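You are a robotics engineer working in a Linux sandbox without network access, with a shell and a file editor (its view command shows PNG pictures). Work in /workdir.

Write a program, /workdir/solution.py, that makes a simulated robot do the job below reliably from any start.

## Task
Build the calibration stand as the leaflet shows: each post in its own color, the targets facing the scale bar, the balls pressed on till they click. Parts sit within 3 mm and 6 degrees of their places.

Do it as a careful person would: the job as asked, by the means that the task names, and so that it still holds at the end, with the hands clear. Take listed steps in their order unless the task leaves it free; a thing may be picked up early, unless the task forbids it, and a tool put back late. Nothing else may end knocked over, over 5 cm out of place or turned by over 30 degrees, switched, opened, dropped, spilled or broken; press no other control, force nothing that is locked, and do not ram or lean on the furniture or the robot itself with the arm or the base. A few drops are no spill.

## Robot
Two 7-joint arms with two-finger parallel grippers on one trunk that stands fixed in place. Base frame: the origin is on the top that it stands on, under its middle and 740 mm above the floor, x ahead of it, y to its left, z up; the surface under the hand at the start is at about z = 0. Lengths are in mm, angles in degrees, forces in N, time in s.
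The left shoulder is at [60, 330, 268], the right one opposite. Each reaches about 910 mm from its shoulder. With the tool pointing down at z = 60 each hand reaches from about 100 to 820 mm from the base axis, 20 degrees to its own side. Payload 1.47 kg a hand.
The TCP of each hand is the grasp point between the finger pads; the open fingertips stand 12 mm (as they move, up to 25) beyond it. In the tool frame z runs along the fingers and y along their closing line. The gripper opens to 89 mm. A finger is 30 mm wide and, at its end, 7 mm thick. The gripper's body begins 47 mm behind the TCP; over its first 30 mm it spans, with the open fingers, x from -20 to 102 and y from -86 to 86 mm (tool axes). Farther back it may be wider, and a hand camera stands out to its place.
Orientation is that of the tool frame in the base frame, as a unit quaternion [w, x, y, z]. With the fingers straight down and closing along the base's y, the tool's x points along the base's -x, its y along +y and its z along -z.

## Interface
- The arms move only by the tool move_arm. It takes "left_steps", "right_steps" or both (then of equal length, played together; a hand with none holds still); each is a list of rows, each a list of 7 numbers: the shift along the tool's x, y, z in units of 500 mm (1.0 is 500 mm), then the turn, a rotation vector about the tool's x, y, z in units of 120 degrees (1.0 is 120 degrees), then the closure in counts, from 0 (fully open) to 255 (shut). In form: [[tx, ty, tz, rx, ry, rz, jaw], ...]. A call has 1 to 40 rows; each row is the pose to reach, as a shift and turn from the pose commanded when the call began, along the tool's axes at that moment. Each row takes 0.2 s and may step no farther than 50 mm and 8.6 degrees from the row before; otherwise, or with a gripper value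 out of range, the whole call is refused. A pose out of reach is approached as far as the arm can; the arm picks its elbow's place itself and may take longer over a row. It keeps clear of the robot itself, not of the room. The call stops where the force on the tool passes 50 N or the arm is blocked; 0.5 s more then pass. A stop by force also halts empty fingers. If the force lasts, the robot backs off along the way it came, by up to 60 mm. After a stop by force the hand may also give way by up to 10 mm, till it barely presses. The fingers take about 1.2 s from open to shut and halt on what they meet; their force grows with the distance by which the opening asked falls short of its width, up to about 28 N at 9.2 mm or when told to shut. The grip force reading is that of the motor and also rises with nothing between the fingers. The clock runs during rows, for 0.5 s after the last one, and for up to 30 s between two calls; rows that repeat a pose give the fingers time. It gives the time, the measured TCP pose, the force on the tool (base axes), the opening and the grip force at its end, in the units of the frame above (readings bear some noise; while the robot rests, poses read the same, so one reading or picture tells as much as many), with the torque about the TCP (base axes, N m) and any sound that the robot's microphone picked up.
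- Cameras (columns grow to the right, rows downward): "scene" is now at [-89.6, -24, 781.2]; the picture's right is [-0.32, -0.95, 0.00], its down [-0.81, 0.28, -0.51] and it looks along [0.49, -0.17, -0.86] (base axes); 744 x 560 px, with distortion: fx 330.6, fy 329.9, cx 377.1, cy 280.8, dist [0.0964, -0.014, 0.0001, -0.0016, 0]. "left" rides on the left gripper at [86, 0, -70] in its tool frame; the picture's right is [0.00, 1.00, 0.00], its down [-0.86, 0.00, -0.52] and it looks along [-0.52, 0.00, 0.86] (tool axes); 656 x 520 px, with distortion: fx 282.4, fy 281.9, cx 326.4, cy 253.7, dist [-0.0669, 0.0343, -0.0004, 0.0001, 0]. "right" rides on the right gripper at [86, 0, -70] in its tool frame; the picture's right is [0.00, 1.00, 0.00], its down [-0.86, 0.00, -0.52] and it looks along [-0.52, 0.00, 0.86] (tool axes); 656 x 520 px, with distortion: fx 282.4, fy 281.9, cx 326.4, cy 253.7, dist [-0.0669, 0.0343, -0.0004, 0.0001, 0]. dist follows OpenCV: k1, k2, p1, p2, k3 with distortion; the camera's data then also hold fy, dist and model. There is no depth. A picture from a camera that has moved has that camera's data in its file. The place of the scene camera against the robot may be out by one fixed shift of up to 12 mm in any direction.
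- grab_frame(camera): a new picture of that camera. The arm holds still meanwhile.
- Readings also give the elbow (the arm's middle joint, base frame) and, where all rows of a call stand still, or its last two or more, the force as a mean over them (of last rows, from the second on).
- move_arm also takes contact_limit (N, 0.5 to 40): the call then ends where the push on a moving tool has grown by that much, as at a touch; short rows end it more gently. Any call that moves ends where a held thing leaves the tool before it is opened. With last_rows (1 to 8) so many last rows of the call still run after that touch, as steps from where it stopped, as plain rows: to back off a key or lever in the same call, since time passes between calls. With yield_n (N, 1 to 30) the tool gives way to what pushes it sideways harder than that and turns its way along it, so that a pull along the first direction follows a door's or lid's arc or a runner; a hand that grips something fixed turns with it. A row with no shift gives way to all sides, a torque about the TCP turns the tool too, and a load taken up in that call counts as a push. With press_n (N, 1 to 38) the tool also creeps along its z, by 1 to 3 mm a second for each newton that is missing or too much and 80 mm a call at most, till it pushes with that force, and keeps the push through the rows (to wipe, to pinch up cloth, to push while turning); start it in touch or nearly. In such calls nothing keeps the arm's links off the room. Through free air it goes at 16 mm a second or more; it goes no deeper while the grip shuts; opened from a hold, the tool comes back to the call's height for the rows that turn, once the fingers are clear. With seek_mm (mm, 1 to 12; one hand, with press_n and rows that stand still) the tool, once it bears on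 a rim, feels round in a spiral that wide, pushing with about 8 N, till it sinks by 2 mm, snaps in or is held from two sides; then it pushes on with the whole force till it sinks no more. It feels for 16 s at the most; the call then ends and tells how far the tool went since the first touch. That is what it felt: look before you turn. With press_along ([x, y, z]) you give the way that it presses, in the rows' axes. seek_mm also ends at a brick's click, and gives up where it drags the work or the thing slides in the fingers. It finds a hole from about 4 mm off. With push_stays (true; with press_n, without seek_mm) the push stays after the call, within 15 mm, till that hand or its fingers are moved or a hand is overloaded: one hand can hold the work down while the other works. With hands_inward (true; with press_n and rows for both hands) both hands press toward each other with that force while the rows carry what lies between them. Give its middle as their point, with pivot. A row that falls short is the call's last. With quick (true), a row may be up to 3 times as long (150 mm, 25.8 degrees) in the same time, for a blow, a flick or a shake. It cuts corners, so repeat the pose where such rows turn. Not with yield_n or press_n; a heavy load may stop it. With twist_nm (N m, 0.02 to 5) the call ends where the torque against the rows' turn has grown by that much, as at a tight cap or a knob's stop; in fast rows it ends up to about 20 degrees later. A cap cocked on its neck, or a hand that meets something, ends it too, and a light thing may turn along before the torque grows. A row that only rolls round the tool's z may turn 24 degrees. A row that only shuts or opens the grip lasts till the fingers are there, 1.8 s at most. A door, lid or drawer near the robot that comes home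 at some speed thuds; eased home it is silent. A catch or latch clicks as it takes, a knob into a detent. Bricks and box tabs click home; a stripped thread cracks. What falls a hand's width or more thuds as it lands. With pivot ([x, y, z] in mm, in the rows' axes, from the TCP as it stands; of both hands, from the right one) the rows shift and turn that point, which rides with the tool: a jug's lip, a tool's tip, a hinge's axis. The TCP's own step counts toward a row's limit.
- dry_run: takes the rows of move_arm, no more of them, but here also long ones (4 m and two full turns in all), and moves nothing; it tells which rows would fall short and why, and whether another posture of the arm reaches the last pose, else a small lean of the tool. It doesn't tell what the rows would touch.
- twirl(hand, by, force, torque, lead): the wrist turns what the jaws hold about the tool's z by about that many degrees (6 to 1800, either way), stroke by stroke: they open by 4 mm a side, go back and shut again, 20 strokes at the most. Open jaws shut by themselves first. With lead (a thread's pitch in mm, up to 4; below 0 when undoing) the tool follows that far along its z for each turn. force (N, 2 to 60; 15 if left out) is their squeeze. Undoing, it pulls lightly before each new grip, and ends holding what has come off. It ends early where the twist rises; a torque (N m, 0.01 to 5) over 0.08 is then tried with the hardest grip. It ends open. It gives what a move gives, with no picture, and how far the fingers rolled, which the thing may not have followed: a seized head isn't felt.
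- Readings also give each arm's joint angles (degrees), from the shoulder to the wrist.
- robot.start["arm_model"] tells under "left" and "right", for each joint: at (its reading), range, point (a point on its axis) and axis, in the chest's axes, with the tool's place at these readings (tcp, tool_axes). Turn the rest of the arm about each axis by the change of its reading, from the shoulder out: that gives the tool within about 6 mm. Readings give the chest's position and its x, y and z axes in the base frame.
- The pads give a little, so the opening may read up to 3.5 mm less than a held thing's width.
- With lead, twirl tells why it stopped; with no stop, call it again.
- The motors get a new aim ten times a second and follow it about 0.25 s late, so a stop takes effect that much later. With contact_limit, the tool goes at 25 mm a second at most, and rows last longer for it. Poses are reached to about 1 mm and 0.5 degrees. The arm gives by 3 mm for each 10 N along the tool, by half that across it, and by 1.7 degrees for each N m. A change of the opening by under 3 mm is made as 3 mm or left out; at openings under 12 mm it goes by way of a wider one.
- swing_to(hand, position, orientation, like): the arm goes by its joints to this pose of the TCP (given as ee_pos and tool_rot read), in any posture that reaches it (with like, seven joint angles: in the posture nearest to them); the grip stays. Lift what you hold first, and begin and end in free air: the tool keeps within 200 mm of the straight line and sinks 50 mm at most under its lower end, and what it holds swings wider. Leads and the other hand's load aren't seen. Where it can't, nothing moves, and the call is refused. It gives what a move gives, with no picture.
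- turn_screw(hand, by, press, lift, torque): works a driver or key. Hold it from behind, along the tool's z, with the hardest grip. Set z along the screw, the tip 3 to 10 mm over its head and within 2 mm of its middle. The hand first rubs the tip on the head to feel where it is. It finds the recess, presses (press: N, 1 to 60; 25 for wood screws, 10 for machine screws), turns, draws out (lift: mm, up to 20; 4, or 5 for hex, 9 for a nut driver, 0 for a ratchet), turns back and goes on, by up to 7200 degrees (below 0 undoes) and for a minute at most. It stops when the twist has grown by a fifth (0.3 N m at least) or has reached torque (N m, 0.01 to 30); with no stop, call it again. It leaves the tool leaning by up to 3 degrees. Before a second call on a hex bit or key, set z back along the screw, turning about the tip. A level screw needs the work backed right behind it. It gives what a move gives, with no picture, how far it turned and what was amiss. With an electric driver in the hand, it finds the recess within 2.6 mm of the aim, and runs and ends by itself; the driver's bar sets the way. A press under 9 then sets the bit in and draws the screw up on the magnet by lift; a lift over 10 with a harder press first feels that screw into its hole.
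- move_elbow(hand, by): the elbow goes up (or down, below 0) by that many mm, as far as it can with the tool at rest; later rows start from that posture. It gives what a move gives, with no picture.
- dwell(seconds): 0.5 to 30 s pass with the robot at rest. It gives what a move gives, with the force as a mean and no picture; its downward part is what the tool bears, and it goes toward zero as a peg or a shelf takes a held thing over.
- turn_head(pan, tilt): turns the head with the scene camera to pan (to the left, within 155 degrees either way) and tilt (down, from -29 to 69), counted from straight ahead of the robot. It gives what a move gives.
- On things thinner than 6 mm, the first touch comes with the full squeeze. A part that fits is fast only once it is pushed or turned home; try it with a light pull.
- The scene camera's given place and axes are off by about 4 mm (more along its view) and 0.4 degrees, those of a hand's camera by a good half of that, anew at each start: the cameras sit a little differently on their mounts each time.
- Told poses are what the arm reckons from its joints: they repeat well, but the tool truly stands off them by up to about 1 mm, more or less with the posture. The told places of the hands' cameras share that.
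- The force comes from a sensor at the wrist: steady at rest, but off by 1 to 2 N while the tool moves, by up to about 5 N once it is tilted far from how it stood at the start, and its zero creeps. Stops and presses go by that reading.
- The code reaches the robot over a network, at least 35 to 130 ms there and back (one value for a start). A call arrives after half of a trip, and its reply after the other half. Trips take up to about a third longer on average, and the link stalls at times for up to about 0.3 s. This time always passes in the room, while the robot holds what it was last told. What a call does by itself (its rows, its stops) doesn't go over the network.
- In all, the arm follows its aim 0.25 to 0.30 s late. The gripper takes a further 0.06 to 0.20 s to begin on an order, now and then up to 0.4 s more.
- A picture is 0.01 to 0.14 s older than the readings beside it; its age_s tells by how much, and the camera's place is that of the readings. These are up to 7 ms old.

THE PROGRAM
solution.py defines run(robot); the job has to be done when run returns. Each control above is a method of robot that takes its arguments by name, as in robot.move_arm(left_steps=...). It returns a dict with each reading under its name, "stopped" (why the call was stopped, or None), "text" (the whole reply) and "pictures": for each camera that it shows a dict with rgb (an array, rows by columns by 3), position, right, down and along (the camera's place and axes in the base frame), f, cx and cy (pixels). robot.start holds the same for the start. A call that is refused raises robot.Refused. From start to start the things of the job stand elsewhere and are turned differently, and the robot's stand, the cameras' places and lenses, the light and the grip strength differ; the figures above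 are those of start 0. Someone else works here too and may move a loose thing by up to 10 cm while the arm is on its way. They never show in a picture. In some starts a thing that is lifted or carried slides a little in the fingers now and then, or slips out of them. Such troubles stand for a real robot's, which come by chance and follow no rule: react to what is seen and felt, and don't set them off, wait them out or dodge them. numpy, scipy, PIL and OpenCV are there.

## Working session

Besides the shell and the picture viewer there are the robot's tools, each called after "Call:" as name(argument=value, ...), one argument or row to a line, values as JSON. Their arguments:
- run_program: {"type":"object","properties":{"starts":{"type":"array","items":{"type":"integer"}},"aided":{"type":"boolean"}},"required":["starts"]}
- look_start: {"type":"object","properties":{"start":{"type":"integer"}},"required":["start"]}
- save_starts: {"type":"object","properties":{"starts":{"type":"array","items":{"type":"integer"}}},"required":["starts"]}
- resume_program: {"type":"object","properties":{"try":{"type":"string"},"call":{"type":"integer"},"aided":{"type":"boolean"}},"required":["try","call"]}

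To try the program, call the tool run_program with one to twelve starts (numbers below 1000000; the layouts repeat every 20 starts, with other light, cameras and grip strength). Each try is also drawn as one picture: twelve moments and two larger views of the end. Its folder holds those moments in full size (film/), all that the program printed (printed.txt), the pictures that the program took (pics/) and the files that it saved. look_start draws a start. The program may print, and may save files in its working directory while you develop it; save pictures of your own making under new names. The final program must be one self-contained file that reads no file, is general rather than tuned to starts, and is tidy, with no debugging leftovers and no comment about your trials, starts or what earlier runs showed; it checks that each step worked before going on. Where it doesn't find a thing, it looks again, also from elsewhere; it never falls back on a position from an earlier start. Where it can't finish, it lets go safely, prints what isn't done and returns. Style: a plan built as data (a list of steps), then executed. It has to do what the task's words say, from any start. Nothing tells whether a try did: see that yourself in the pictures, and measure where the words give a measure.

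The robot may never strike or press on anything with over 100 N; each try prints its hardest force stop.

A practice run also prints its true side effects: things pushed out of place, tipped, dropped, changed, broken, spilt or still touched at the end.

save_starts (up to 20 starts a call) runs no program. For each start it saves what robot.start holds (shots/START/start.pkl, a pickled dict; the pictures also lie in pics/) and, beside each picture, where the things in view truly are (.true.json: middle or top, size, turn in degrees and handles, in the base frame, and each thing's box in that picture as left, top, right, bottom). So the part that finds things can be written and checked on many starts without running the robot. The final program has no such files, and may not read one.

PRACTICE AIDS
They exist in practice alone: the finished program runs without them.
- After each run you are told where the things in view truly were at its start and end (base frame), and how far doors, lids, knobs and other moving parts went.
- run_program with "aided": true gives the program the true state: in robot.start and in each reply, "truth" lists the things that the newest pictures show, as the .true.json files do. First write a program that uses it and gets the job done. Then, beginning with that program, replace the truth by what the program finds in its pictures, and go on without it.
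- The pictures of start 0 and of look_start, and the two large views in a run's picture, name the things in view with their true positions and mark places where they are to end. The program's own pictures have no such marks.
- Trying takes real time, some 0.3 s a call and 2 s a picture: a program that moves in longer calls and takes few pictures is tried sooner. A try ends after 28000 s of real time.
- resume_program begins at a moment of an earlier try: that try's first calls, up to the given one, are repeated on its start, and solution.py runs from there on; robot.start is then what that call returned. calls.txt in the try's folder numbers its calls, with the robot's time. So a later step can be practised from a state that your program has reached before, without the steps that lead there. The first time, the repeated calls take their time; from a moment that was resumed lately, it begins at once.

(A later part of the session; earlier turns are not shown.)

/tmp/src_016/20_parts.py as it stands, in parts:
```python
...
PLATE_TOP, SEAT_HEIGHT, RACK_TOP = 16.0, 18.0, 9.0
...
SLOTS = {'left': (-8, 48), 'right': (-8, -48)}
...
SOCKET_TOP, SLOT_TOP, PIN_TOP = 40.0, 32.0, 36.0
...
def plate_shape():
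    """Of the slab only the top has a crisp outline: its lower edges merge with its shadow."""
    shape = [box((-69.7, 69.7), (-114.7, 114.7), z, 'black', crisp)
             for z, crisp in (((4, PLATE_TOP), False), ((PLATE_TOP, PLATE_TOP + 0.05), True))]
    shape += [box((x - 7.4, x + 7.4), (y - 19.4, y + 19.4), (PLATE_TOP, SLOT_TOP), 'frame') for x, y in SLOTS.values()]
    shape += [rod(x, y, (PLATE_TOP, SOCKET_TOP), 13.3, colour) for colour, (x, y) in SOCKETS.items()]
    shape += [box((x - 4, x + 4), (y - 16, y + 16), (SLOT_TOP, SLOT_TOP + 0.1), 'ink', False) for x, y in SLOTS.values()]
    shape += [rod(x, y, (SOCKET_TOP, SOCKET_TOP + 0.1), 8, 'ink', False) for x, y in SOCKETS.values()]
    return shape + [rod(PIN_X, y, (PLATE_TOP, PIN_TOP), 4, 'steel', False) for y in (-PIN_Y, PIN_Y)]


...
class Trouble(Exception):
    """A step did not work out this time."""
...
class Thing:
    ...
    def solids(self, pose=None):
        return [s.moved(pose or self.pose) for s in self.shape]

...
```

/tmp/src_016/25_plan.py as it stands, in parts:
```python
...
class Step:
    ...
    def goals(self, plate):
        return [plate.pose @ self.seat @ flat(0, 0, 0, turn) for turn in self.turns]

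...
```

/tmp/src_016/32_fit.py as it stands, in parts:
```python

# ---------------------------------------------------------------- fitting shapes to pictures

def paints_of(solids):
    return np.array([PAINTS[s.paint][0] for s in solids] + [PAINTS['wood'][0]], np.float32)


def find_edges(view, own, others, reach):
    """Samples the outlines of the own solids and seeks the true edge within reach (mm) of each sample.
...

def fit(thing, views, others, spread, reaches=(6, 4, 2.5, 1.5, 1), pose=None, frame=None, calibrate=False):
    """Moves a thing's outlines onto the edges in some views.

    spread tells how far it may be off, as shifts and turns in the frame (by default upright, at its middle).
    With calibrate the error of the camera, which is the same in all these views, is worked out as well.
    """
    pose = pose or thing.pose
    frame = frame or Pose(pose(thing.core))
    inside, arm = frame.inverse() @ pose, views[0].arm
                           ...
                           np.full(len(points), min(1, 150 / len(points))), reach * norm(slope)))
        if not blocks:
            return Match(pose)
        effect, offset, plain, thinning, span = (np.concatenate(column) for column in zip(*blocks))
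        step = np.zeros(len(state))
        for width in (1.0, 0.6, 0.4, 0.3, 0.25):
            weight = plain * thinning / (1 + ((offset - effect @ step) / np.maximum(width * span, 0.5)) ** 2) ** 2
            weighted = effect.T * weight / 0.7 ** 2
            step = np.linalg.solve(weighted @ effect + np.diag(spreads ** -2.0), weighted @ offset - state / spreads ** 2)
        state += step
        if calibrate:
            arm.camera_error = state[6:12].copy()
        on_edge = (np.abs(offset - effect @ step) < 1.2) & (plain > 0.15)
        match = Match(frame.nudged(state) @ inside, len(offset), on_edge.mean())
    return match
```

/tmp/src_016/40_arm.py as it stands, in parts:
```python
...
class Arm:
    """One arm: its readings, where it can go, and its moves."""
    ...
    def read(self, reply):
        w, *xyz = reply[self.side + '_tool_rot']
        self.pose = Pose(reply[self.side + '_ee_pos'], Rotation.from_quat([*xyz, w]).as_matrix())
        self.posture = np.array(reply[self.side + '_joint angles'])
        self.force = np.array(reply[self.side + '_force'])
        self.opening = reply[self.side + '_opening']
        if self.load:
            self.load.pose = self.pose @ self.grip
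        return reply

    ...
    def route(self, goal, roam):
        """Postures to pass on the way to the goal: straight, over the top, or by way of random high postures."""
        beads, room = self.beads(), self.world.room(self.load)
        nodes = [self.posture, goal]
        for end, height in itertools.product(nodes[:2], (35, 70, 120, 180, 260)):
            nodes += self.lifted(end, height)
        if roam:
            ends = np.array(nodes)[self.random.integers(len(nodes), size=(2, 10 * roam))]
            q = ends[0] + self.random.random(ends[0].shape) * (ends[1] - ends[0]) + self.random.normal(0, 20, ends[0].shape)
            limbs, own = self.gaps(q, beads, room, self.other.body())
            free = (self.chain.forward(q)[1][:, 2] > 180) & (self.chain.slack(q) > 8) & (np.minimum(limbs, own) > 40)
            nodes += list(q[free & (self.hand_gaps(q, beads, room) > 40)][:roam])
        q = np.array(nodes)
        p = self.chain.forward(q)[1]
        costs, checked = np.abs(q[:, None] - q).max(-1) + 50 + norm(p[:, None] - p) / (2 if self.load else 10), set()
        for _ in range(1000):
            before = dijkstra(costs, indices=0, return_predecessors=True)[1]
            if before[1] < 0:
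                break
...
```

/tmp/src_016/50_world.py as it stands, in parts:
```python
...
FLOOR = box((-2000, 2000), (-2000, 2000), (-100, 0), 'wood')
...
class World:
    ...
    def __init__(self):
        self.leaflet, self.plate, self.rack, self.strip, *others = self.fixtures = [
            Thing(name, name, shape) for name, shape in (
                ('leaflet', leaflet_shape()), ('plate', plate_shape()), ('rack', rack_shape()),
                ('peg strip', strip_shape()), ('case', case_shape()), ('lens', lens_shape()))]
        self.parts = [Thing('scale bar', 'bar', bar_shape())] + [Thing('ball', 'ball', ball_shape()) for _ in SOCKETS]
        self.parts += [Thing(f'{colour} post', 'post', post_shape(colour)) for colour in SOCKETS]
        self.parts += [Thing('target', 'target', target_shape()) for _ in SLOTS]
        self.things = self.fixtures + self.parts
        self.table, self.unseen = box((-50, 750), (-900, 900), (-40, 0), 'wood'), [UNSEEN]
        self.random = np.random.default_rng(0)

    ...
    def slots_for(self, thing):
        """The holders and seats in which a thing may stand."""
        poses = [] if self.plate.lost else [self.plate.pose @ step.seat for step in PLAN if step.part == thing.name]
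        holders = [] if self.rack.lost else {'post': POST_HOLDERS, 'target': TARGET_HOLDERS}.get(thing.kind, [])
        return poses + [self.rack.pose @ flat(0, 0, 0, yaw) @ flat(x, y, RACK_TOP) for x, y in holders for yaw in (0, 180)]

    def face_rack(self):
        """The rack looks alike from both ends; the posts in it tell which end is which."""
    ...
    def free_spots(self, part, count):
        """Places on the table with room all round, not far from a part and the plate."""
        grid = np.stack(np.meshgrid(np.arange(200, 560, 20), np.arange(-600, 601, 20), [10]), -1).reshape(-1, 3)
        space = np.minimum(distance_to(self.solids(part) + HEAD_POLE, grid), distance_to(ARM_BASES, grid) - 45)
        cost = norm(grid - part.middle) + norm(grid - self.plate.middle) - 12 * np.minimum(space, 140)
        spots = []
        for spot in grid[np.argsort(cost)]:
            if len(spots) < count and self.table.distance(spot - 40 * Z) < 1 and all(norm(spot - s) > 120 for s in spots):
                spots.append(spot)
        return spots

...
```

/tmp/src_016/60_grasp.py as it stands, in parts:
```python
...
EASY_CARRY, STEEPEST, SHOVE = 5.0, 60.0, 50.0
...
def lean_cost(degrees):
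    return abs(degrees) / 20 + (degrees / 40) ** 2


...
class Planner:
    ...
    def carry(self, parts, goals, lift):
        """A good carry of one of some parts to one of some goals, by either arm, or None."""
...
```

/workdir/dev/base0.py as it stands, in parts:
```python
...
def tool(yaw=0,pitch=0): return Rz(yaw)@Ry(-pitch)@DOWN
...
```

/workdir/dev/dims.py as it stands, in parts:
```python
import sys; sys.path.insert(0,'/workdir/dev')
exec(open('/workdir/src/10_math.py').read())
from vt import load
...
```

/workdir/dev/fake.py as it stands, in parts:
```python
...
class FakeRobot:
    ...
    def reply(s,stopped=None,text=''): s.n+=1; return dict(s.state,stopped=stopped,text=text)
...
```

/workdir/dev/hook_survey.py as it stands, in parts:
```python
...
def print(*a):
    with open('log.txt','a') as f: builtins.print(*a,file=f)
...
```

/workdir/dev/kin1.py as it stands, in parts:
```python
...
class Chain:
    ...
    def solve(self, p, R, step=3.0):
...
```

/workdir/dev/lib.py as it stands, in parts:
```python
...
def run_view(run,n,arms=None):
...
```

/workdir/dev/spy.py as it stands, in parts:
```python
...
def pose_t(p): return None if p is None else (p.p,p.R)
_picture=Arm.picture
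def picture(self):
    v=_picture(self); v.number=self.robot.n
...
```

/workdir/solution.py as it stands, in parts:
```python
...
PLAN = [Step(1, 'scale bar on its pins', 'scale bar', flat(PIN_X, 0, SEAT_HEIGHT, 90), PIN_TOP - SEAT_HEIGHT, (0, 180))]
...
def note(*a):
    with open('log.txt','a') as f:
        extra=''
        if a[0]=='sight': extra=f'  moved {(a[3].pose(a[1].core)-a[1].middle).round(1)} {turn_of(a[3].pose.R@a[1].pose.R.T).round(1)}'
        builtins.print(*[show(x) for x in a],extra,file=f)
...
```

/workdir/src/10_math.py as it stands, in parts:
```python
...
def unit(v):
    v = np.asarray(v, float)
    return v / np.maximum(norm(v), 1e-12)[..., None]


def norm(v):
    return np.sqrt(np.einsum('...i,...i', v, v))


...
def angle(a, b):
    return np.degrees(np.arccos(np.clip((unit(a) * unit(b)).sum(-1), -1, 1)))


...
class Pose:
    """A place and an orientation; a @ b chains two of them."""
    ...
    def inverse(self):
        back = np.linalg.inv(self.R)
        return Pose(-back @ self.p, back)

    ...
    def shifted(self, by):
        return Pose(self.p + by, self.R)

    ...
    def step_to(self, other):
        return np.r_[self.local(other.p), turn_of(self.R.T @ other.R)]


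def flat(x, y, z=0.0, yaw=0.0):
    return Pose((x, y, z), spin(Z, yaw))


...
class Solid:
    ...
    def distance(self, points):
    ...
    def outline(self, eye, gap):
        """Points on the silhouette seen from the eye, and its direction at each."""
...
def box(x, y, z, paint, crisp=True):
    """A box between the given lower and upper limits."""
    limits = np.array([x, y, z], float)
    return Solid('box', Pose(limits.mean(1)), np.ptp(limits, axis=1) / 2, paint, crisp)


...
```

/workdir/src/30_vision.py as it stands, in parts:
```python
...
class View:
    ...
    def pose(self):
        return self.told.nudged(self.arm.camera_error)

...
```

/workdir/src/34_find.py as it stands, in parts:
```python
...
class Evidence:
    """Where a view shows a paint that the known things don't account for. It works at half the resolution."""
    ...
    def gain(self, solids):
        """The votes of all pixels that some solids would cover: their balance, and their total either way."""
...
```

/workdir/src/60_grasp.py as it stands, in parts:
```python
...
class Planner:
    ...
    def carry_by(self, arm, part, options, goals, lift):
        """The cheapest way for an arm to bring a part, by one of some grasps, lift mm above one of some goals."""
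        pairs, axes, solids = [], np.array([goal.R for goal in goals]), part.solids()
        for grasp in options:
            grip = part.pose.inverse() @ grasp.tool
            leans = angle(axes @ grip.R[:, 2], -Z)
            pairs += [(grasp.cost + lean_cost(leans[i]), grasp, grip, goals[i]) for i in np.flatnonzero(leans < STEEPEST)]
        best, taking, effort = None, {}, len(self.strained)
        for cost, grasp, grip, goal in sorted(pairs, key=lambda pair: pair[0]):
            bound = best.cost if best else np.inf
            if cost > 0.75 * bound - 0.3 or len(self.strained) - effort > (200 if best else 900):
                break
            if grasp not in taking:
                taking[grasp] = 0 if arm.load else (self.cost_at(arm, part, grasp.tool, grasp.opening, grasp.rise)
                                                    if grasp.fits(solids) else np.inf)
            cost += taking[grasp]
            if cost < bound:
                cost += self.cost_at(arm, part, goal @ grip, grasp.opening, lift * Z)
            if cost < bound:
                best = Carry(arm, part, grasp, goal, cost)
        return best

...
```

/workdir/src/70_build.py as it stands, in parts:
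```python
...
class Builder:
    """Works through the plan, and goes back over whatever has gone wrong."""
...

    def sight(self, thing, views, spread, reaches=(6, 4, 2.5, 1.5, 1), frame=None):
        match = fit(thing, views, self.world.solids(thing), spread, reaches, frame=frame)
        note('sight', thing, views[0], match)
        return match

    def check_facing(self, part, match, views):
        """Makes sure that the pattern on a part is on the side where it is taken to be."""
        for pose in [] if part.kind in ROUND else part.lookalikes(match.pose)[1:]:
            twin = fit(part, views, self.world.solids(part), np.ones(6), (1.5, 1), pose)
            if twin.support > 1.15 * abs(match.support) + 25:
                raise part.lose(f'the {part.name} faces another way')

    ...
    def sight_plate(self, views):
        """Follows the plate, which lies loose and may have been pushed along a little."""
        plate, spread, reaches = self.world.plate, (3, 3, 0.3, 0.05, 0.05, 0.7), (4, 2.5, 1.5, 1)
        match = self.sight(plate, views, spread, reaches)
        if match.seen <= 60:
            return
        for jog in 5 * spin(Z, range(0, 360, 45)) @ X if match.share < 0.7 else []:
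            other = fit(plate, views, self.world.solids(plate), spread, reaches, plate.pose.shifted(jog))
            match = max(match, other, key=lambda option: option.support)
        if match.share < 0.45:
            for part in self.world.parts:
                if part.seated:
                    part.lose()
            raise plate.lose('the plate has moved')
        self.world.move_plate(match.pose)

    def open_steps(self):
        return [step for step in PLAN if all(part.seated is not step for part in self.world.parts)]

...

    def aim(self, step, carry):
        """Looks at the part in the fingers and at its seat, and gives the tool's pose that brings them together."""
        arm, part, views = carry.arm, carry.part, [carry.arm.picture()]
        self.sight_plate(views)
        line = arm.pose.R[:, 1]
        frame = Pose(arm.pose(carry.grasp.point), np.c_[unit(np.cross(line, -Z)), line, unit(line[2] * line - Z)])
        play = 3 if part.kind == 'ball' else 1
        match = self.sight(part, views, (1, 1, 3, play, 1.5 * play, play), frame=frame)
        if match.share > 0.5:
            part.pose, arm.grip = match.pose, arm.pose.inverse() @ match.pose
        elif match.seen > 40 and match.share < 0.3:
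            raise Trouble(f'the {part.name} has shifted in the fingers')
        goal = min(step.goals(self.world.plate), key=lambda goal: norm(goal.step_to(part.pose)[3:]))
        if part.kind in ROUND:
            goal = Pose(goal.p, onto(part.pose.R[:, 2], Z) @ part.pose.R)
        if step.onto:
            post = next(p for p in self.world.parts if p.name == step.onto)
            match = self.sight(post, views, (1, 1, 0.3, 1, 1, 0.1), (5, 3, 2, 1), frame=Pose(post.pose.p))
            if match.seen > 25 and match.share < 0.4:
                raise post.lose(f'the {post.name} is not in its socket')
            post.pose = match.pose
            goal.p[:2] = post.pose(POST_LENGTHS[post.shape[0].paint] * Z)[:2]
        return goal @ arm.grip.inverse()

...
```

```bash
cd /workdir && export OMP_NUM_THREADS=1 OPENBLAS_NUM_THREADS=1 && cat > dev/slide_test.py <<'EOF'
exec(open('/workdir/dev/lib.py').read())
import re
for d in sorted(glob.glob(sys.argv[1])):
    run=d.split('/')[-1]; first=False
    try: L=open(d+'/log.txt').read().split('\n')
    except OSError: continue
    for i,l in enumerate(L):
        if l.startswith('carry') and 'post in' in l: first=True
        if l.startswith(('TROUBLE','insert')): first=False
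        m=re.match(r'sight plate #(\d+)',l)
        if first and m:
            first=False; n=int(m.group(1)); v=run_view(run,n); part=v.load
            if not part: continue
            line=v.tool.R[:,1]; frame=Pose(v.tool((0,0,8)),np.c_[unit(np.cross(line,-Z)),line,unit(line[2]*line-Z)])
            S=v.w.solids(part); t=time.time(); E=Evidence(v,[],FLOOR)
            slips=np.arange(-4,30,2); out=[]; best=[]
            for k in (2,1):
                g=np.array([E.gain(part.solids(part.pose.shifted(-s*Z))[:k])[0] for s in slips]); s=slips[g.argmax()]
                best.append(s); out.append(f'slip {s:2d} by {g.max()-g[2]:4.0f}')
            if max(best)<=0: continue
            for s0 in (0,*best):
                mm=fit(part,[v],S,(1,1,3,1,1.5,1),(6,4,2.5,1.5,1),part.pose.shifted(-max(s0,0)*Z),frame)
                dz=(mm.pose.p-part.pose.p)[2]
                out.append(f'{dz:5.1f} {angle(mm.pose.R[:,2],part.pose.R[:,2]):3.1f} s{mm.support:3.0f} g{E.gain(part.solids(mm.pose))[0]:4.0f}')
            ins=next((x for x in L[i:] if x.startswith('insert')),'')
            print(run[:3]+run[9:],n,part.name[:3],' | '.join(out),re.findall(r'-?[\d.]+',ins.split(']')[0])[2:3])
EOF
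python3 dev/slide_test.py 'runs/01[2-8]_*'
```

```text
01231 178 yel slip -4 by   83 | slip  4 by   13 |   0.3 0.6 s132 g 885 |   0.3 0.6 s132 g 885 |   0.0 0.5 s133 g 884 ['0.01']
01231 203 blu slip -4 by   59 | slip  6 by   17 |   0.3 0.4 s 92 g 782 |   0.3 0.4 s 92 g 782 |  -7.0 0.5 s 70 g 493 ['-0.48']
01240 178 yel slip -4 by   74 | slip  6 by   37 |   0.3 0.5 s134 g 913 |   0.3 0.5 s134 g 913 |  -7.3 2.0 s133 g 568 ['0.33']
01240 206 blu slip -4 by   34 | slip  6 by   35 |  -0.2 0.2 s 89 g 852 |  -0.2 0.2 s 89 g 852 |  -7.8 0.2 s 78 g 526 ['-0.73']
01241 178 yel slip -4 by   55 | slip  6 by   35 |   0.3 0.4 s137 g 918 |   0.3 0.4 s137 g 918 |  -3.8 1.1 s137 g 728 ['-0.06']
01241 204 blu slip -4 by   69 | slip  6 by   29 |   0.0 0.6 s109 g 779 |   0.0 0.6 s109 g 779 |  -6.3 0.4 s 83 g 512 ['0.12']
01242 174 yel slip -4 by   60 | slip  6 by   27 |   0.8 0.3 s137 g 925 |   0.8 0.3 s137 g 925 |  -7.5 1.9 s139 g 557 ['0.23']
01242 200 blu slip -4 by   38 | slip  6 by   49 |   0.1 0.6 s101 g 672 |   0.1 0.6 s101 g 672 |  -7.4 0.1 s 63 g 410 ['-0.1']
01243 181 yel slip  0 by    0 | slip  6 by   30 |  -0.0 0.7 s137 g 899 |  -0.0 0.7 s137 g 899 |  -2.5 1.0 s136 g 833 ['0.07']
01243 209 blu slip -4 by   35 | slip  6 by   18 |  -0.3 0.4 s 92 g 941 |  -0.3 0.4 s 92 g 941 |  -7.9 0.3 s 65 g 582 ['-0.6']
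01244 182 yel slip -2 by   58 | slip  2 by    9 |   1.9 1.1 s143 g 823 |   1.9 1.1 s143 g 823 |   1.8 1.0 s138 g 825 ['1.25']
01244 208 blu slip  0 by    0 | slip  6 by   38 |  -0.2 0.2 s101 g 949 |  -0.2 0.2 s101 g 949 |  -0.5 0.3 s101 g 952 ['18.34']
01245 171 yel slip -4 by   56 | slip  6 by   47 |  -0.5 0.3 s136 g 851 |  -0.5 0.3 s136 g 851 |  -0.8 0.2 s137 g 848 ['-0.27']
01245 197 blu slip -4 by   31 | slip  6 by   47 |  -0.4 0.1 s 96 g 786 |  -0.4 0.1 s 96 g 786 |  -3.3 1.0 s 89 g 648 ['17.62']
01537 183 yel slip -2 by    7 | slip  6 by   54 |   1.7 0.1 s139 g1119 |   1.7 0.1 s139 g1119 |  -6.9 1.7 s136 g 818 ['0.27']
01546 180 yel slip  0 by    0 | slip  4 by   18 |   0.5 0.5 s129 g 897 |   0.5 0.5 s129 g 897 |   0.3 0.4 s129 g 903 ['0.08']
01546 206 blu slip  0 by    0 | slip  6 by   24 |   0.3 0.0 s 72 g 841 |   0.3 0.0 s 72 g 841 |   0.1 0.2 s 76 g 842 ['0.15']
01546 687 yel slip  0 by    0 | slip  2 by    8 |   3.0 0.2 s137 g 895 |   3.0 0.2 s137 g 895 |   1.5 0.4 s138 g 921 ['22.36']
01546 721 yel slip  0 by    0 | slip  4 by    9 |   0.3 0.8 s128 g 851 |   0.3 0.8 s128 g 851 |  -4.6 1.9 s133 g 650 ['22.05']
01546 758 yel slip  4 by   68 | slip 10 by   41 |   0.0 0.0 s -0 g 723 |  -4.0 0.0 s -0 g 791 | -10.0 0.0 s -0 g 698 ['16.1']
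01546 819 yel slip  0 by    0 | slip  6 by   34 |  -0.1 0.1 s128 g 921 |  -0.1 0.1 s128 g 921 |  -3.9 0.9 s119 g 780 ['20.89']
01546 870 yel slip -4 by   54 | slip  4 by   23 |   0.1 0.2 s137 g 957 |   0.1 0.2 s137 g 957 |  -0.0 0.2 s137 g 954 ['22.45']
01546 921 yel slip  0 by    0 | slip  4 by    2 |   2.3 0.2 s135 g 834 |   2.3 0.2 s135 g 834 |  -4.0 1.3 s138 g 743 ['21.41']
01546 982 yel slip  0 by    0 | slip  6 by   35 |   0.2 0.2 s132 g 849 |   0.2 0.2 s132 g 849 |  -3.9 0.9 s133 g 722 ['21.08']
01549 167 yel slip  0 by    0 | slip  6 by   22 |   0.4 0.8 s136 g 830 |   0.4 0.8 s136 g 830 |  -6.6 2.2 s135 g 702 ['0.65']
01553 221 yel slip  0 by    0 | slip  6 by   28 |   0.2 0.5 s146 g 981 |   0.2 0.5 s146 g 981 |  -5.3 1.5 s149 g 734 ['-0.22']
01553 247 blu slip -4 by   34 | slip  4 by   37 |   0.1 0.4 s 99 g 995 |   0.1 0.4 s 99 g 995 |  -0.0 0.3 s 99 g 994 ['-0.62']
01557 183 yel slip  0 by    0 | slip  6 by   54 |   0.3 0.6 s137 g1034 |   0.3 0.6 s137 g1034 |  -6.8 2.2 s132 g 732 ['0.49']
01561 202 yel slip -4 by   56 | slip  6 by   41 |   0.0 0.6 s146 g1011 |   0.0 0.6 s146 g1011 |  -7.1 2.1 s139 g 652 ['0.17']
01561 228 blu slip -4 by   12 | slip  6 by   45 |  -0.2 0.1 s101 g 921 |  -0.2 0.1 s101 g 921 |  -7.3 0.3 s 76 g 617 ['-0.68']
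01563 188 yel slip  0 by    0 | slip  6 by   46 |   0.1 0.7 s138 g 957 |   0.1 0.7 s138 g 957 |  -2.5 1.2 s134 g 894 ['0.32']
01563 231 blu slip  0 by    0 | slip  2 by    7 |   0.5 1.6 s 65 g 884 |   0.5 1.6 s 65 g 884 |   0.5 1.7 s 66 g 885 ['0.75']
01646 186 yel slip -4 by   88 | slip  6 by   32 |  -0.2 0.1 s126 g 961 |  -0.2 0.1 s126 g 961 |  -7.3 1.1 s122 g 626 ['-0.71']
01646 225 blu slip -4 by   36 | slip  6 by   33 |   0.3 0.7 s 93 g 896 |   0.3 0.7 s 93 g 896 |  -7.9 0.4 s 80 g 551 ['-0.76']
01648 208 yel slip -4 by   86 | slip  4 by   20 |   0.0 0.4 s145 g 959 |   0.0 0.4 s145 g 959 |  -0.1 0.4 s145 g 957 ['-0.']
01648 234 blu slip -4 by   14 | slip  4 by   40 |   0.1 0.6 s110 g 868 |   0.1 0.6 s110 g 868 |  -0.1 0.5 s109 g 865 ['-0.07']
01652 171 yel slip -2 by   24 | slip  6 by   50 |   0.2 0.8 s141 g1066 |   0.2 0.8 s141 g1066 |  -6.3 2.1 s147 g 754 ['0.2']
01652 196 blu slip  2 by    5 | slip  6 by   56 |  -0.6 0.4 s 61 g 851 |  -0.6 0.3 s 65 g 852 |  -0.8 0.3 s 62 g 853 ['-0.9']
01666 183 yel slip -4 by  227 | slip  2 by    9 |   2.7 1.2 s141 g 894 |   2.7 1.2 s141 g 894 |  -4.0 0.7 s119 g 581 ['2.26']
01666 209 blu slip -4 by   68 | slip  6 by   57 |   0.0 0.1 s 99 g 703 |   0.0 0.1 s 99 g 703 |  -7.7 0.2 s 79 g 442 ['-0.35']
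01669 168 yel slip  0 by    0 | slip  6 by   16 |   0.4 0.8 s125 g 795 |   0.4 0.8 s125 g 795 |  -2.7 1.3 s115 g 752 ['0.55']
01669 193 blu slip  6 by   18 | slip 14 by   40 |  -3.7 1.4 s 77 g 706 |  -3.1 0.6 s100 g 676 |  -8.7 2.2 s 73 g 680 ['-0.4']
01672 181 yel slip -2 by    5 | slip  6 by   36 |  -0.0 0.8 s134 g 915 |  -0.0 0.8 s134 g 915 |  -6.0 2.1 s136 g 688 ['0.23']
01672 206 blu slip  2 by   23 | slip  6 by   36 |  -0.6 0.2 s 49 g 825 |  -1.1 0.5 s 52 g 834 |  -5.6 0.8 s 42 g 712 ['-0.82']
01673 194 yel slip -4 by   80 | slip  6 by   25 |  -0.1 0.5 s144 g 898 |  -0.1 0.5 s144 g 898 |  -0.4 0.4 s142 g 897 ['-0.18']
01673 220 blu slip -4 by   44 | slip  6 by   49 |  -0.2 0.6 s107 g 785 |  -0.2 0.6 s107 g 785 |  -7.9 0.2 s 70 g 496 ['-0.23']
01677 187 yel slip  0 by    0 | slip  6 by   23 |   0.7 0.9 s137 g 796 |   0.7 0.9 s137 g 796 |  -6.1 2.0 s126 g 567 ['0.91']
01747 182 yel slip -4 by  168 | slip  4 by    7 |   1.8 0.5 s138 g 923 |   1.8 0.5 s138 g 923 |  -5.4 2.1 s141 g 574 ['1.2']
01747 208 blu slip -4 by   18 | slip  6 by   51 |   0.0 0.0 s105 g 661 |   0.0 0.0 s105 g 661 |  -7.4 0.1 s 74 g 413 ['-0.68']
01751 265 yel slip -4 by   65 | slip  6 by   31 |  -0.0 0.5 s135 g 888 |  -0.0 0.5 s135 g 888 |  -7.4 2.0 s138 g 565 ['0.02']
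01751 290 blu slip -4 by   24 | slip  6 by   35 |  -0.2 0.4 s 88 g 824 |  -0.2 0.4 s 88 g 824 |  -7.8 2.4 s 95 g 495 ['-1.']
01758 183 yel slip  0 by    0 | slip  6 by   24 |   0.5 1.1 s143 g 848 |   0.5 1.1 s143 g 848 |  -6.7 2.5 s142 g 582 ['1.63']
01758 239 blu slip  0 by    0 | slip  6 by   17 |  -0.4 0.5 s 90 g 826 |  -0.4 0.5 s 90 g 826 |  -0.1 0.2 s 89 g 832 ['-0.1']
01759 183 yel slip  0 by    0 | slip  4 by   12 |   0.1 0.6 s118 g 831 |   0.1 0.6 s118 g 831 |  -0.1 0.5 s120 g 834 ['0.36']
01759 209 blu slip -4 by   44 | slip  6 by   10 |   0.6 1.9 s 58 g 987 |   0.6 1.9 s 58 g 987 |  -6.7 2.0 s 58 g 693 ['1.52']
01765 197 yel slip  0 by    0 | slip  4 by   27 |   0.1 0.4 s142 g 919 |   0.1 0.4 s142 g 919 |  -0.1 0.3 s137 g 920 ['0.08']
01765 223 blu slip  0 by    0 | slip  6 by   41 |   3.6 0.2 s 89 g 785 |   3.6 0.2 s 89 g 785 |  -6.0 1.3 s 53 g 685 ['1.46']
01850 172 yel slip -4 by   96 | slip  6 by   18 |  -0.0 0.6 s142 g 896 |  -0.0 0.6 s142 g 896 |  -7.6 2.3 s142 g 579 ['-0.04']
01850 197 blu slip -4 by   12 | slip  6 by   39 |   1.6 0.2 s105 g 775 |   1.6 0.2 s105 g 775 |  -6.9 0.5 s 73 g 497 ['1.86']
01854 185 yel slip  0 by    0 | slip  6 by   24 |   0.4 0.8 s120 g 861 |   0.4 0.8 s120 g 861 |  -5.4 2.0 s116 g 638 ['0.68']
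01855 192 yel slip  6 by   98 | slip 22 by  312 |   3.4 2.6 s121 g 741 |  -8.9 0.6 s140 g 852 | -20.3 0.6 s149 g 625 ['40.97']
01855 237 yel slip  0 by    0 | slip  6 by   49 |   0.0 0.3 s139 g 850 |   0.0 0.3 s139 g 850 |  -7.3 1.5 s139 g 597 ['0.48']
01855 262 blu slip -4 by   18 | slip  6 by   64 |  -0.4 0.1 s103 g 794 |  -0.4 0.1 s103 g 794 |  -0.7 0.1 s103 g 794 ['-1.08']
01855 329 red slip  2 by   18 | slip -4 by   38 |   0.6 0.9 s 14 g 203 |   0.5 0.8 s 24 g 205 |   0.6 0.9 s 14 g 203 ['23.56']
01856 181 yel slip -4 by   68 | slip  6 by   40 |   0.2 0.8 s148 g1024 |   0.2 0.8 s148 g1024 |  -7.3 2.3 s149 g 645 ['0.74']
01856 207 blu slip  0 by    0 | slip  2 by    0 |   0.3 1.4 s 72 g 986 |   0.3 1.4 s 72 g 986 |   0.3 1.5 s 73 g 985 ['0.68']
01860 195 yel slip -2 by    2 | slip  6 by   86 |   0.2 0.6 s132 g1060 |   0.2 0.6 s132 g1060 |  -2.3 1.1 s132 g 935 ['-0.14']
01860 225 blu slip  0 by    0 | slip  2 by    7 |  -0.1 0.4 s 63 g 895 |  -0.1 0.4 s 63 g 895 |  -0.2 1.3 s 63 g 924 ['-0.29']
01862 174 yel slip  0 by    0 | slip  4 by   28 |   0.6 0.8 s145 g 878 |   0.6 0.8 s145 g 878 |  -5.5 2.2 s143 g 629 ['0.84']
01862 200 blu slip 10 by  305 | slip 18 by  189 |   3.6 4.2 s 87 g 293 |  -8.8 0.2 s 98 g 683 | -12.9 2.3 s 78 g 663 ['37.15']
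01862 326 blu slip 28 by  177 | slip 28 by  177 |   0.0 0.0 s145 g 842 | -34.7 3.0 s 40 g1108 | -34.7 3.0 s 40 g1108 ['0.38']
01864 175 yel slip  0 by    0 | slip  6 by   26 |   0.3 0.8 s139 g 772 |   0.3 0.8 s139 g 772 |  -3.9 1.5 s135 g 631 ['0.71']
01864 201 blu slip  0 by    0 | slip  6 by   42 |  -0.1 0.5 s106 g 814 |  -0.1 0.5 s106 g 814 |  -7.4 0.4 s 67 g 557 ['0.24']
01867 185 yel slip -2 by    6 | slip  6 by   10 |   1.1 0.4 s132 g 866 |   1.1 0.4 s132 g 866 |  -3.2 1.2 s133 g 743 ['0.42']
01867 211 blu slip  2 by   68 | slip  8 by   38 |  -2.1 1.4 s 85 g 890 |  -2.2 1.4 s 81 g 891 |  -2.4 1.5 s 85 g 895 ['-1.92']
01868 171 yel slip -4 by   63 | slip  6 by   44 |   0.7 0.4 s145 g1054 |   0.7 0.4 s145 g1054 |  -7.2 2.0 s141 g 652 ['0.1']
01868 197 blu slip  0 by    0 | slip  6 by   34 |   0.2 0.8 s 98 g 860 |   0.2 0.8 s 98 g 860 |  -6.6 1.8 s 55 g 662 ['0.55']
01870 308 yel slip  0 by    0 | slip  4 by   14 |   0.3 0.4 s119 g 765 |   0.3 0.4 s119 g 765 |  -2.9 1.1 s113 g 663 ['-0.81']
01870 333 blu slip  0 by    0 | slip  6 by   34 |   0.4 0.7 s 74 g 716 |   0.4 0.7 s 74 g 716 |  -6.0 1.8 s 36 g 594 ['-0.14']
01870 353 red slip  4 by   25 | slip  4 by   41 |  -1.9 0.4 s 47 g 597 |  -4.1 0.9 s 61 g 593 |  -4.1 0.9 s 61 g 593 ['0.5']
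01871 176 yel slip -4 by   81 | slip  4 by   28 |   0.1 0.2 s134 g 949 |   0.1 0.2 s134 g 949 |  -0.1 0.1 s133 g 950 ['-0.51']
01871 223 red slip -4 by   63 | slip  4 by   43 |  -1.9 0.6 s 61 g 806 |  -1.9 0.6 s 61 g 806 |  -4.6 0.9 s 66 g 711 ['1.12']
01874 204 yel slip -4 by   85 | slip  6 by   30 |   0.4 0.4 s129 g 883 |   0.4 0.4 s129 g 883 |  -0.2 0.4 s129 g 878 ['0.34']
01874 230 blu slip -4 by   30 | slip  6 by   47 |  -0.1 0.9 s 91 g 737 |  -0.1 0.9 s 91 g 737 |  -7.6 0.7 s 74 g 468 ['-0.9']
```

```bash
cd /workdir && cp -r src /tmp/src_018 && python3 - <<'EOF'
import re
p='src/70_build.py'; s=open(p).read()
old=s[s.index("    def sight(self, thing, views"):s.index("    def check_facing")]
new='''    def sight(self, thing, views, spread, reaches=REACHES, **options):
        return fit(thing, views, self.world.solids(thing), spread, reaches, **options)

'''
s=s.replace(old,new)
s=s.replace("twin = fit(part, views, self.world.solids(part), np.ones(6), (1.5, 1), pose)","twin = self.sight(part, views, np.ones(6), (1.5, 1), pose=pose)")
s=s.replace('''            other = fit(plate, views, self.world.solids(plate), spread, reaches, plate.pose.shifted(jog))
            match = max(match, other, key=lambda option: option.support)
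''','''            match = better(match, self.sight(plate, views, spread, reaches, pose=plate.pose.shifted(jog)))
''')
old=s[s.index("    def aim(self, step, carry):"):s.index("        goal = min(step.goals(self.world.plate), key=lambda goal: norm(goal.step_to(part.pose)[3:]))")]
new='''    def aim(self, step, carry):
        """Looks at the part in the fingers and at its seat, and gives the tool's pose that brings them together."""
        arm, part, views = carry.arm, carry.part, [carry.arm.picture()]
        self.sight_plate(views)
        self.sight_load(carry, views)
'''
s=s.replace(old,new)
s=s.replace('''    def open_steps(self):''','''    def sight_load(self, carry, views):
        """Follows a part as it slides in the fingers; how far a post has sunk shows in its paint, not its outline."""
        arm, part, line = carry.arm, carry.part, carry.arm.pose.R[:, 1]
        frame = Pose(arm.pose(carry.grasp.point), np.c_[unit(np.cross(line, -Z)), line, unit(line[2] * line - Z)])
        play = 3 if part.kind == 'ball' else 1
        spread = (1, 1, 3, play, 1.5 * play, play)
        match = self.sight(part, views, spread, frame=frame)
        if part.kind == 'post':
            evidence = Evidence(views[0], [s for s in self.world.solids(part) if s.paint != 'print'], FLOOR)
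            sunk = max((part.pose.shifted(-depth * Z) for depth in range(0, 30, 2)),
                       key=lambda pose: evidence.gain(part.solids(pose))[0])
            match = better(match, self.sight(part, views, spread, pose=sunk, frame=frame))
        if match.share > 0.5:
            part.pose, arm.grip = match.pose, arm.pose.inverse() @ match.pose
        elif match.seen > 40 and match.share < 0.3:
            raise Trouble(f'the {part.name} has shifted in the fingers')

    def open_steps(self):''')
open(p,'w').write(s)
p='src/32_fit.py'; s=open(p).read()
s=s.replace('''def fit(thing, views, others, spread, reaches=(6, 4, 2.5, 1.5, 1), pose''','''def better(*matches):
    return max(matches, key=lambda match: match.support)


def fit(thing, views, others, spread, reaches=REACHES, pose''')
s=s.replace('''fitting shapes to pictures

''','''fitting shapes to pictures

# How far from an outline its edge is sought, in mm, round after round.
REACHES = (6, 4, 2.5, 1.5, 1)


''')
open(p,'w').write(s)
EOF
grep -n "note(" src/*.py; awk 'length>120{print FILENAME": "FNR": "length}' src/*.py; python3 -m pyflakes --version 2>&1 | head -1
```

```text
src/50_world.py:104:        note('leads', thing, [view.number for view in views], *[(pose(thing.core).round(), round(hunt.merit(pose))) for pose in poses[:6]])
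src/50_world.py:116:                note('found', thing, match)
src/50_world.py:195:                note('  candidate', self.thing, match, round(balance), round(balance / (total + 1), 2), self.plausibility(match.pose))
src/65_look.py:68:        note('calibrate', arm.side, len(views), match, arm.camera_error)
src/70_build.py:165:                note('insert' if height - tool.p[2] > step.depth + 4 else 'again', arm.pose.p - tool.p, arm.force)
src/70_build.py:170:                note('seek', arm.pose.p - tool.p, arm.force)
src/70_build.py:181:            note('press', arm.load.pose.p - (self.world.plate.pose @ step.seat).p, arm.force, arm.clicked)
src/70_build.py:187:            note('centre', shift, arm.force)
src/70_build.py:211:        note('carry', step.title, carry.arm.side, carry.grasp.tool, carry.goal @ carry.part.pose.inverse() @ carry.grasp.tool, round(carry.cost, 1))
src/70_build.py:257:            note('detour', carry.part, carry.arm.side, carry.grasp.tool, carry.goal @ carry.part.pose.inverse() @ carry.grasp.tool, f'{carry.part.name[:3]}{carry.cost:.0f}')
src/70_build.py:269:        note('shove', part, arm.side, start, end, '')
src/70_build.py:334:                note('TROUBLE', trouble)
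src/20_parts.py: 37: 121
src/32_fit.py: 111: 122
src/40_arm.py: 244: 124
src/50_world.py: 56: 123
src/50_world.py: 71: 122
src/50_world.py: 104: 139
src/50_world.py: 195: 134
src/60_grasp.py: 136: 122
src/70_build.py: 211: 148
src/70_build.py: 257: 173
python3.13: No module named pyflakes
```

```bash
cd /workdir && python3 - <<'EOF'
def sub(p,a,b):
    s=open(p).read(); assert s.count(a)==1,(p,a); open(p,'w').write(s.replace(a,b))
sub('src/20_parts.py',"""    shape += [box((x - 4, x + 4), (y - 16, y + 16), (SLOT_TOP, SLOT_TOP + 0.1), 'ink', False) for x, y in SLOTS.values()]
""","""    shape += [box((x - 4, x + 4), (y - 16, y + 16), (SLOT_TOP, SLOT_TOP + 0.1), 'ink', False)
              for x, y in SLOTS.values()]
""")
sub('src/32_fit.py',"""            step = np.linalg.solve(weighted @ effect + np.diag(spreads ** -2.0), weighted @ offset - state / spreads ** 2)
""","""            step = np.linalg.solve(weighted @ effect + np.diag(spreads ** -2.0),
                                   weighted @ offset - state / spreads ** 2)
""")
sub('src/40_arm.py',"""            q = ends[0] + self.random.random(ends[0].shape) * (ends[1] - ends[0]) + self.random.normal(0, 20, ends[0].shape)
""","""            q = ends[0] + self.random.random(ends[0].shape) * (ends[1] - ends[0])
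            q += self.random.normal(0, 20, q.shape)
""")
sub('src/50_world.py',"""        return poses + [self.rack.pose @ flat(0, 0, 0, yaw) @ flat(x, y, RACK_TOP) for x, y in holders for yaw in (0, 180)]
""","""        return poses + [self.rack.pose @ flat(0, 0, 0, yaw) @ flat(x, y, RACK_TOP)
                        for x, y in holders for yaw in (0, 180)]
""")
sub('src/50_world.py',"""            if len(spots) < count and self.table.distance(spot - 40 * Z) < 1 and all(norm(spot - s) > 120 for s in spots):
""","""            if (len(spots) < count and self.table.distance(spot - 40 * Z) < 1
                    and all(norm(spot - other) > 120 for other in spots)):
""")
sub('src/60_grasp.py',"""            pairs += [(grasp.cost + lean_cost(leans[i]), grasp, grip, goals[i]) for i in np.flatnonzero(leans < STEEPEST)]
""","""            pairs += [(grasp.cost + lean_cost(leans[i]), grasp, grip, goals[i])
                      for i in np.flatnonzero(leans < STEEPEST)]
""")
s=open('src/10_math.py').read()
s='''"""Builds the calibration stand: the scale bar, two targets, three posts and three balls go onto the base plate.

The hands' cameras find every thing by fitting its known shape to the pictures. PLAN lists the steps; for each, the
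part is picked, sighted in the fingers, lowered by feel, let go and checked. What goes wrong is found again and redone.
Lengths are in mm, angles in degrees, forces in N.
"""
'''+s
open('src/10_math.py','w').write(s)
EOF
cat > build.sh <<'EOF'
#!/bin/bash
cd /workdir
if [ $# = 0 ]; then cat src/*.py | grep -v '^ *note(' > solution.py; else cat src/*.py "$@" > solution.py; fi
python3 -c "import ast;ast.parse(open('solution.py').read())" && wc -l solution.py
EOF
./build.sh && awk 'length>120' solution.py | wc -l && python3 - <<'EOF'
import ast,re,collections
s=open('/workdir/solution.py').read(); t=ast.parse(s)
words=collections.Counter(re.findall(r'[A-Za-z_]\w*',s))
for n in ast.walk(t):
    if isinstance(n,(ast.FunctionDef,ast.ClassDef)) and words[n.name]<2: print('unused def',n.name)
    if isinstance(n,ast.Name) and isinstance(n.ctx,ast.Store) and words[n.id]<2: print('unused name',n.id,n.lineno)
    if isinstance(n,ast.Attribute) and isinstance(n.ctx,ast.Store) and words[n.attr]<2: print('unused attr',n.attr,n.lineno)
loads={n.attr for n in ast.walk(t) if isinstance(n,ast.Attribute) and isinstance(n.ctx,ast.Load)}
print('never loaded attrs',{n.attr for n in ast.walk(t) if isinstance(n,ast.Attribute) and isinstance(n.ctx,ast.Store)}-loads)
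for f in ast.walk(t):
    if isinstance(f,ast.FunctionDef):
        st={n.id for n in ast.walk(f) if isinstance(n,ast.Name) and isinstance(n.ctx,ast.Store)}|{a.arg for a in f.args.args}
        ld={n.id for n in ast.walk(f) if isinstance(n,ast.Name) and isinstance(n.ctx,ast.Load)}
        if st-ld-{'_','self'}: print(f.name,st-ld-{'_','self'})
import builtins
defined=set(dir(builtins))|{n.id for n in ast.walk(t) if isinstance(n,ast.Name) and isinstance(n.ctx,ast.Store)}|{n.name for n in ast.walk(t) if isinstance(n,(ast.FunctionDef,ast.ClassDef))}|{n.arg for n in ast.walk(t) if isinstance(n,ast.arg)}|{(a.asname or a.name) for n in ast.walk(t) if isinstance(n,(ast.Import,ast.ImportFrom)) for a in n.names}|{n.name for n in ast.walk(t) if isinstance(n,ast.ExceptHandler)}
print('undefined',{n.id for n in ast.walk(t) if isinstance(n,ast.Name)}-defined)
EOF
```

```text
2115 solution.py
0
unused def run
unused def __matmul__
unused def __call__
never loaded attrs {'force'}
__init__ {'others'}
undefined set()
```

```bash
cd /workdir && python3 - <<'EOF'
def sub(p,a,b):
    s=open(p).read(); assert s.count(a)==1,(p,a); open(p,'w').write(s.replace(a,b))
sub('src/40_arm.py',"        self.force = np.array(reply[self.side + '_force'])\n","")
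sub('src/50_world.py',"self.strip, *others = self.fixtures","self.strip, *_ = self.fixtures")
sub('dev/spy.py',"_picture=Arm.picture\n","""_read=Arm.read
def read(self,reply): self.force=np.array(reply[self.side+'_force']); return _read(self,reply)
Arm.read=read
_sight=Builder.sight
def sight(self,thing,views,spread,reaches=REACHES,**k):
    m=_sight(self,thing,views,spread,reaches,**k)
    if 'pose' not in k: note('sight',thing,views[0],m)
    elif 'frame' in k and norm(k['pose'].p-thing.pose.p)>1: note('sunk',thing,views[0],round(norm(k['pose'].p-thing.pose.p)),m)
    return m
Builder.sight=sight
_picture=Arm.picture
""")
EOF
./build.sh dev/spy.py
```

```text
2199 solution.py
```

Call:
run_program(
  starts=[55,62,75,76,78,79],
)

```text
start 55: the program ran to its end; ended at 599 s after 324 calls; force stops 0; side effects: none; picture: runs/019_start55/film.png
truly, at the start (base frame, mm): blue post middle [330.0, 265.0, 64.0], turned -90.0 degrees; red post middle [330.0, 205.0, 49.0], turned -90.0 degrees; yellow post middle [330.0, 145.0, 79.0], turned -90.0 degrees; checkered target middle [260.0, 245.0, 43.0], turned -90.0 degrees; checkered target middle [260.0, 165.0, 43.0], turned -90.0 degrees; scale bar middle [331.0, -469.0, 6.0], turned 26.0 degrees; white ball middle [423.0, -32.0, 24.0], turned 87.0 degrees; white ball middle [129.0, -187.0, 24.0], turned 110.0 degrees; white ball middle [396.0, -103.0, 24.0], turned 93.0 degrees; leaflet middle [594.0, -39.0, 133.0], turned -99.0 degrees; calibration plate middle [275.0, -50.0, 20.0], turned -90.0 degrees
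truly, at the end (base frame, mm): blue post middle [310.0, -135.0, 73.0], turned 179.0 degrees; red post middle [310.0, 35.0, 58.0], turned -104.0 degrees; yellow post middle [315.0, -50.0, 88.0], turned -120.0 degrees; checkered target middle [267.0, -2.0, 52.0], turned -90.0 degrees; checkered target middle [267.0, -98.0, 52.0], turned -91.0 degrees; scale bar middle [227.0, -50.0, 24.0], turned 90.0 degrees; white ball middle [310.0, 35.0, 112.0], turned 2.0 degrees; white ball middle [315.0, -50.0, 172.0], turned 68.0 degrees; white ball middle [310.0, -135.0, 142.0], turned 126.0 degrees
The stand is built and checked.

start 62: the program ran to its end; ended at 589 s after 330 calls; force stops 0; side effects: none; picture: runs/019_start62/film.png
truly, at the start (base frame, mm): blue post middle [330.0, 215.0, 64.0], turned -90.0 degrees; red post middle [330.0, 155.0, 49.0], turned -90.0 degrees; yellow post middle [330.0, 95.0, 79.0], turned -90.0 degrees; checkered target middle [260.0, 195.0, 43.0], turned -90.0 degrees; checkered target middle [260.0, 115.0, 43.0], turned -90.0 degrees; scale bar middle [415.0, -171.0, 6.0], turned 94.0 degrees; white ball middle [403.0, -77.0, 24.0], turned -45.0 degrees; white ball middle [311.0, -420.0, 33.0], turned -93.0 degrees; white ball middle [239.0, -438.0, 24.0], turned -92.0 degrees; calibration plate middle [275.0, -100.0, 20.0], turned -90.0 degrees; leaflet middle [621.0, -152.0, 133.0], turned -79.0 degrees
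truly, at the end (base frame, mm): blue post middle [310.0, -185.0, 73.0], turned 137.0 degrees; red post middle [310.0, -15.0, 58.0], turned -176.0 degrees; yellow post middle [315.0, -100.0, 88.0], turned -150.0 degrees; checkered target middle [267.0, -52.0, 52.0], turned -90.0 degrees; checkered target middle [267.0, -148.0, 52.0], turned -90.0 degrees; scale bar middle [227.0, -100.0, 24.0], turned 90.0 degrees; white ball middle [310.0, -15.0, 112.0], turned 112.0 degrees; white ball middle [310.0, -185.0, 142.0], turned -69.0 degrees; white ball middle [315.0, -100.0, 172.0], turned 126.0 degrees
Going back over it: the target has turned in the fingers.
Going back over it: the target slipped out of the fingers.
The stand is built and checked.

start 75: the program ran to its end; ended at 631 s after 347 calls; force stops 0; side effects: none; picture: runs/019_start75/film.png
truly, at the start (base frame, mm): blue post middle [330.0, 265.0, 64.0], turned -90.0 degrees; red post middle [330.0, 205.0, 49.0], turned -90.0 degrees; yellow post middle [330.0, 145.0, 79.0], turned -90.0 degrees; checkered target middle [260.0, 245.0, 43.0], turned -90.0 degrees; checkered target middle [260.0, 165.0, 43.0], turned -90.0 degrees; scale bar middle [331.0, -470.0, 6.0], turned 26.0 degrees; white ball middle [423.0, -32.0, 24.0], turned 87.0 degrees; white ball middle [129.0, -187.0, 24.0], turned 110.0 degrees; white ball middle [396.0, -103.0, 24.0], turned 93.0 degrees; leaflet middle [594.0, -39.0, 133.0], turned -99.0 degrees; calibration plate middle [275.0, -50.0, 20.0], turned -90.0 degrees; camera lens middle [640.0, 530.0, 40.0], turned -90.0 degrees
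truly, at the end (base frame, mm): blue post middle [310.0, -135.0, 73.0], turned -71.0 degrees; red post middle [310.0, 35.0, 58.0], turned -74.0 degrees; yellow post middle [315.0, -50.0, 88.0], turned -90.0 degrees; checkered target middle [267.0, -2.0, 52.0], turned -90.0 degrees; checkered target middle [267.0, -98.0, 52.0], turned -90.0 degrees; scale bar middle [227.0, -50.0, 24.0], turned 90.0 degrees; white ball middle [310.0, 35.0, 112.0], turned -17.0 degrees; white ball middle [315.0, -50.0, 172.0], turned 51.0 degrees; white ball middle [310.0, -135.0, 142.0], turned 93.0 degrees
Going back over it: the scale bar slipped out of the fingers.
The stand is built and checked.

start 76: the program ran to its end; ended at 650 s after 355 calls; force stops 0; side effects: none; picture: runs/019_start76/film.png
truly, at the start (base frame, mm): blue post middle [380.0, 315.0, 64.0], turned -90.0 degrees; red post middle [380.0, 255.0, 49.0], turned -90.0 degrees; yellow post middle [380.0, 195.0, 79.0], turned -90.0 degrees; checkered target middle [310.0, 295.0, 43.0], turned -90.0 degrees; checkered target middle [310.0, 215.0, 43.0], turned -90.0 degrees; scale bar middle [336.0, -404.0, 6.0], turned -76.0 degrees; white ball middle [291.0, -256.0, 24.0], turned -149.0 degrees; white ball middle [481.0, -304.0, 24.0], turned -30.0 degrees; white ball middle [298.0, -181.0, 24.0], turned 133.0 degrees; leaflet middle [622.0, 2.0, 133.0], turned -88.0 degrees; calibration plate middle [325.0, 0.0, 20.0], turned -90.0 degrees
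truly, at the end (base frame, mm): blue post middle [360.0, -85.0, 73.0], turned 56.0 degrees; red post middle [360.0, 85.0, 58.0], turned -145.0 degrees; yellow post middle [365.0, 0.0, 88.0], turned -6.0 degrees; checkered target middle [317.0, 48.0, 52.0], turned -90.0 degrees; checkered target middle [317.0, -48.0, 52.0], turned -90.0 degrees; scale bar middle [277.0, 0.0, 24.0], turned -90.0 degrees; white ball middle [360.0, -85.0, 142.0], turned -26.0 degrees; white ball middle [365.0, 0.0, 172.0], turned -105.0 degrees; white ball middle [360.0, 85.0, 112.0], turned -153.0 degrees
Going back over it: the fingers missed the scale bar.
The stand is built and checked.

start 78: the program ran to its end; ended at 758 s after 399 calls; force stops 0; side effects: none; picture: runs/019_start78/film.png
truly, at the start (base frame, mm): blue post middle [380.0, 165.0, 64.0], turned -90.0 degrees; red post middle [380.0, 105.0, 49.0], turned -90.0 degrees; yellow post middle [380.0, 45.0, 79.0], turned -90.0 degrees; checkered target middle [310.0, 145.0, 43.0], turned -90.0 degrees; checkered target middle [310.0, 65.0, 43.0], turned -90.0 degrees; scale bar middle [309.0, -397.0, 6.0], turned -69.0 degrees; white ball middle [234.0, -326.0, 24.0], turned -175.0 degrees; white ball middle [464.0, -213.0, 24.0], turned -3.0 degrees; leaflet middle [649.0, -126.0, 133.0], turned -86.0 degrees; calibration plate middle [325.0, -150.0, 20.0], turned -90.0 degrees
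truly, at the end (base frame, mm): blue post middle [360.0, -235.0, 73.0], turned -164.0 degrees; red post middle [360.0, -65.0, 58.0], turned 107.0 degrees; yellow post middle [365.0, -150.0, 88.0], turned 74.0 degrees; checkered target middle [317.0, -102.0, 52.0], turned -90.0 degrees; checkered target middle [317.0, -198.0, 52.0], turned -90.0 degrees; scale bar middle [277.0, -150.0, 24.0], turned 90.0 degrees; white ball middle [360.0, -235.0, 142.0], turned -146.0 degrees; white ball middle [365.0, -150.0, 172.0], turned 74.0 degrees; white ball middle [360.0, -65.0, 112.0], turned 140.0 degrees
Going back over it: the target slipped out of the fingers.
Going back over it: the yellow post slipped out of the fingers.
Going back over it: the blue post is not where it was.
Going back over it: the red post is not where it was.
Going back over it: the ball is not where it was.
The stand is built and checked.

start 79: the program ran to its end; ended at 623 s after 327 calls; force stops 0; side effects: none; picture: runs/019_start79/film.png
truly, at the start (base frame, mm): blue post middle [330.0, 415.0, 64.0], turned -90.0 degrees; red post middle [330.0, 355.0, 49.0], turned -90.0 degrees; yellow post middle [330.0, 295.0, 79.0], turned -90.0 degrees; checkered target middle [260.0, 395.0, 43.0], turned -90.0 degrees; checkered target middle [260.0, 315.0, 43.0], turned -90.0 degrees; scale bar middle [120.0, -171.0, 6.0], turned 54.0 degrees; white ball middle [126.0, 9.0, 24.0], turned -31.0 degrees; white ball middle [222.0, -206.0, 24.0], turned -99.0 degrees; white ball middle [289.0, -318.0, 24.0], turned 68.0 degrees; leaflet middle [524.0, 27.0, 133.0], turned -78.0 degrees; calibration plate middle [275.0, 100.0, 20.0], turned -90.0 degrees
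truly, at the end (base frame, mm): blue post middle [310.0, 15.0, 73.0], turned -133.0 degrees; red post middle [310.0, 185.0, 58.0], turned -102.0 degrees; yellow post middle [315.0, 100.0, 88.0], turned -151.0 degrees; checkered target middle [267.0, 148.0, 52.0], turned -90.0 degrees; checkered target middle [267.0, 52.0, 52.0], turned -90.0 degrees; scale bar middle [227.0, 100.0, 24.0], turned -90.0 degrees; white ball middle [310.0, 185.0, 112.0], turned -176.0 degrees; white ball middle [310.0, 15.0, 142.0], turned -110.0 degrees; white ball middle [315.0, 100.0, 172.0], turned 11.0 degrees
The stand is built and checked.
```

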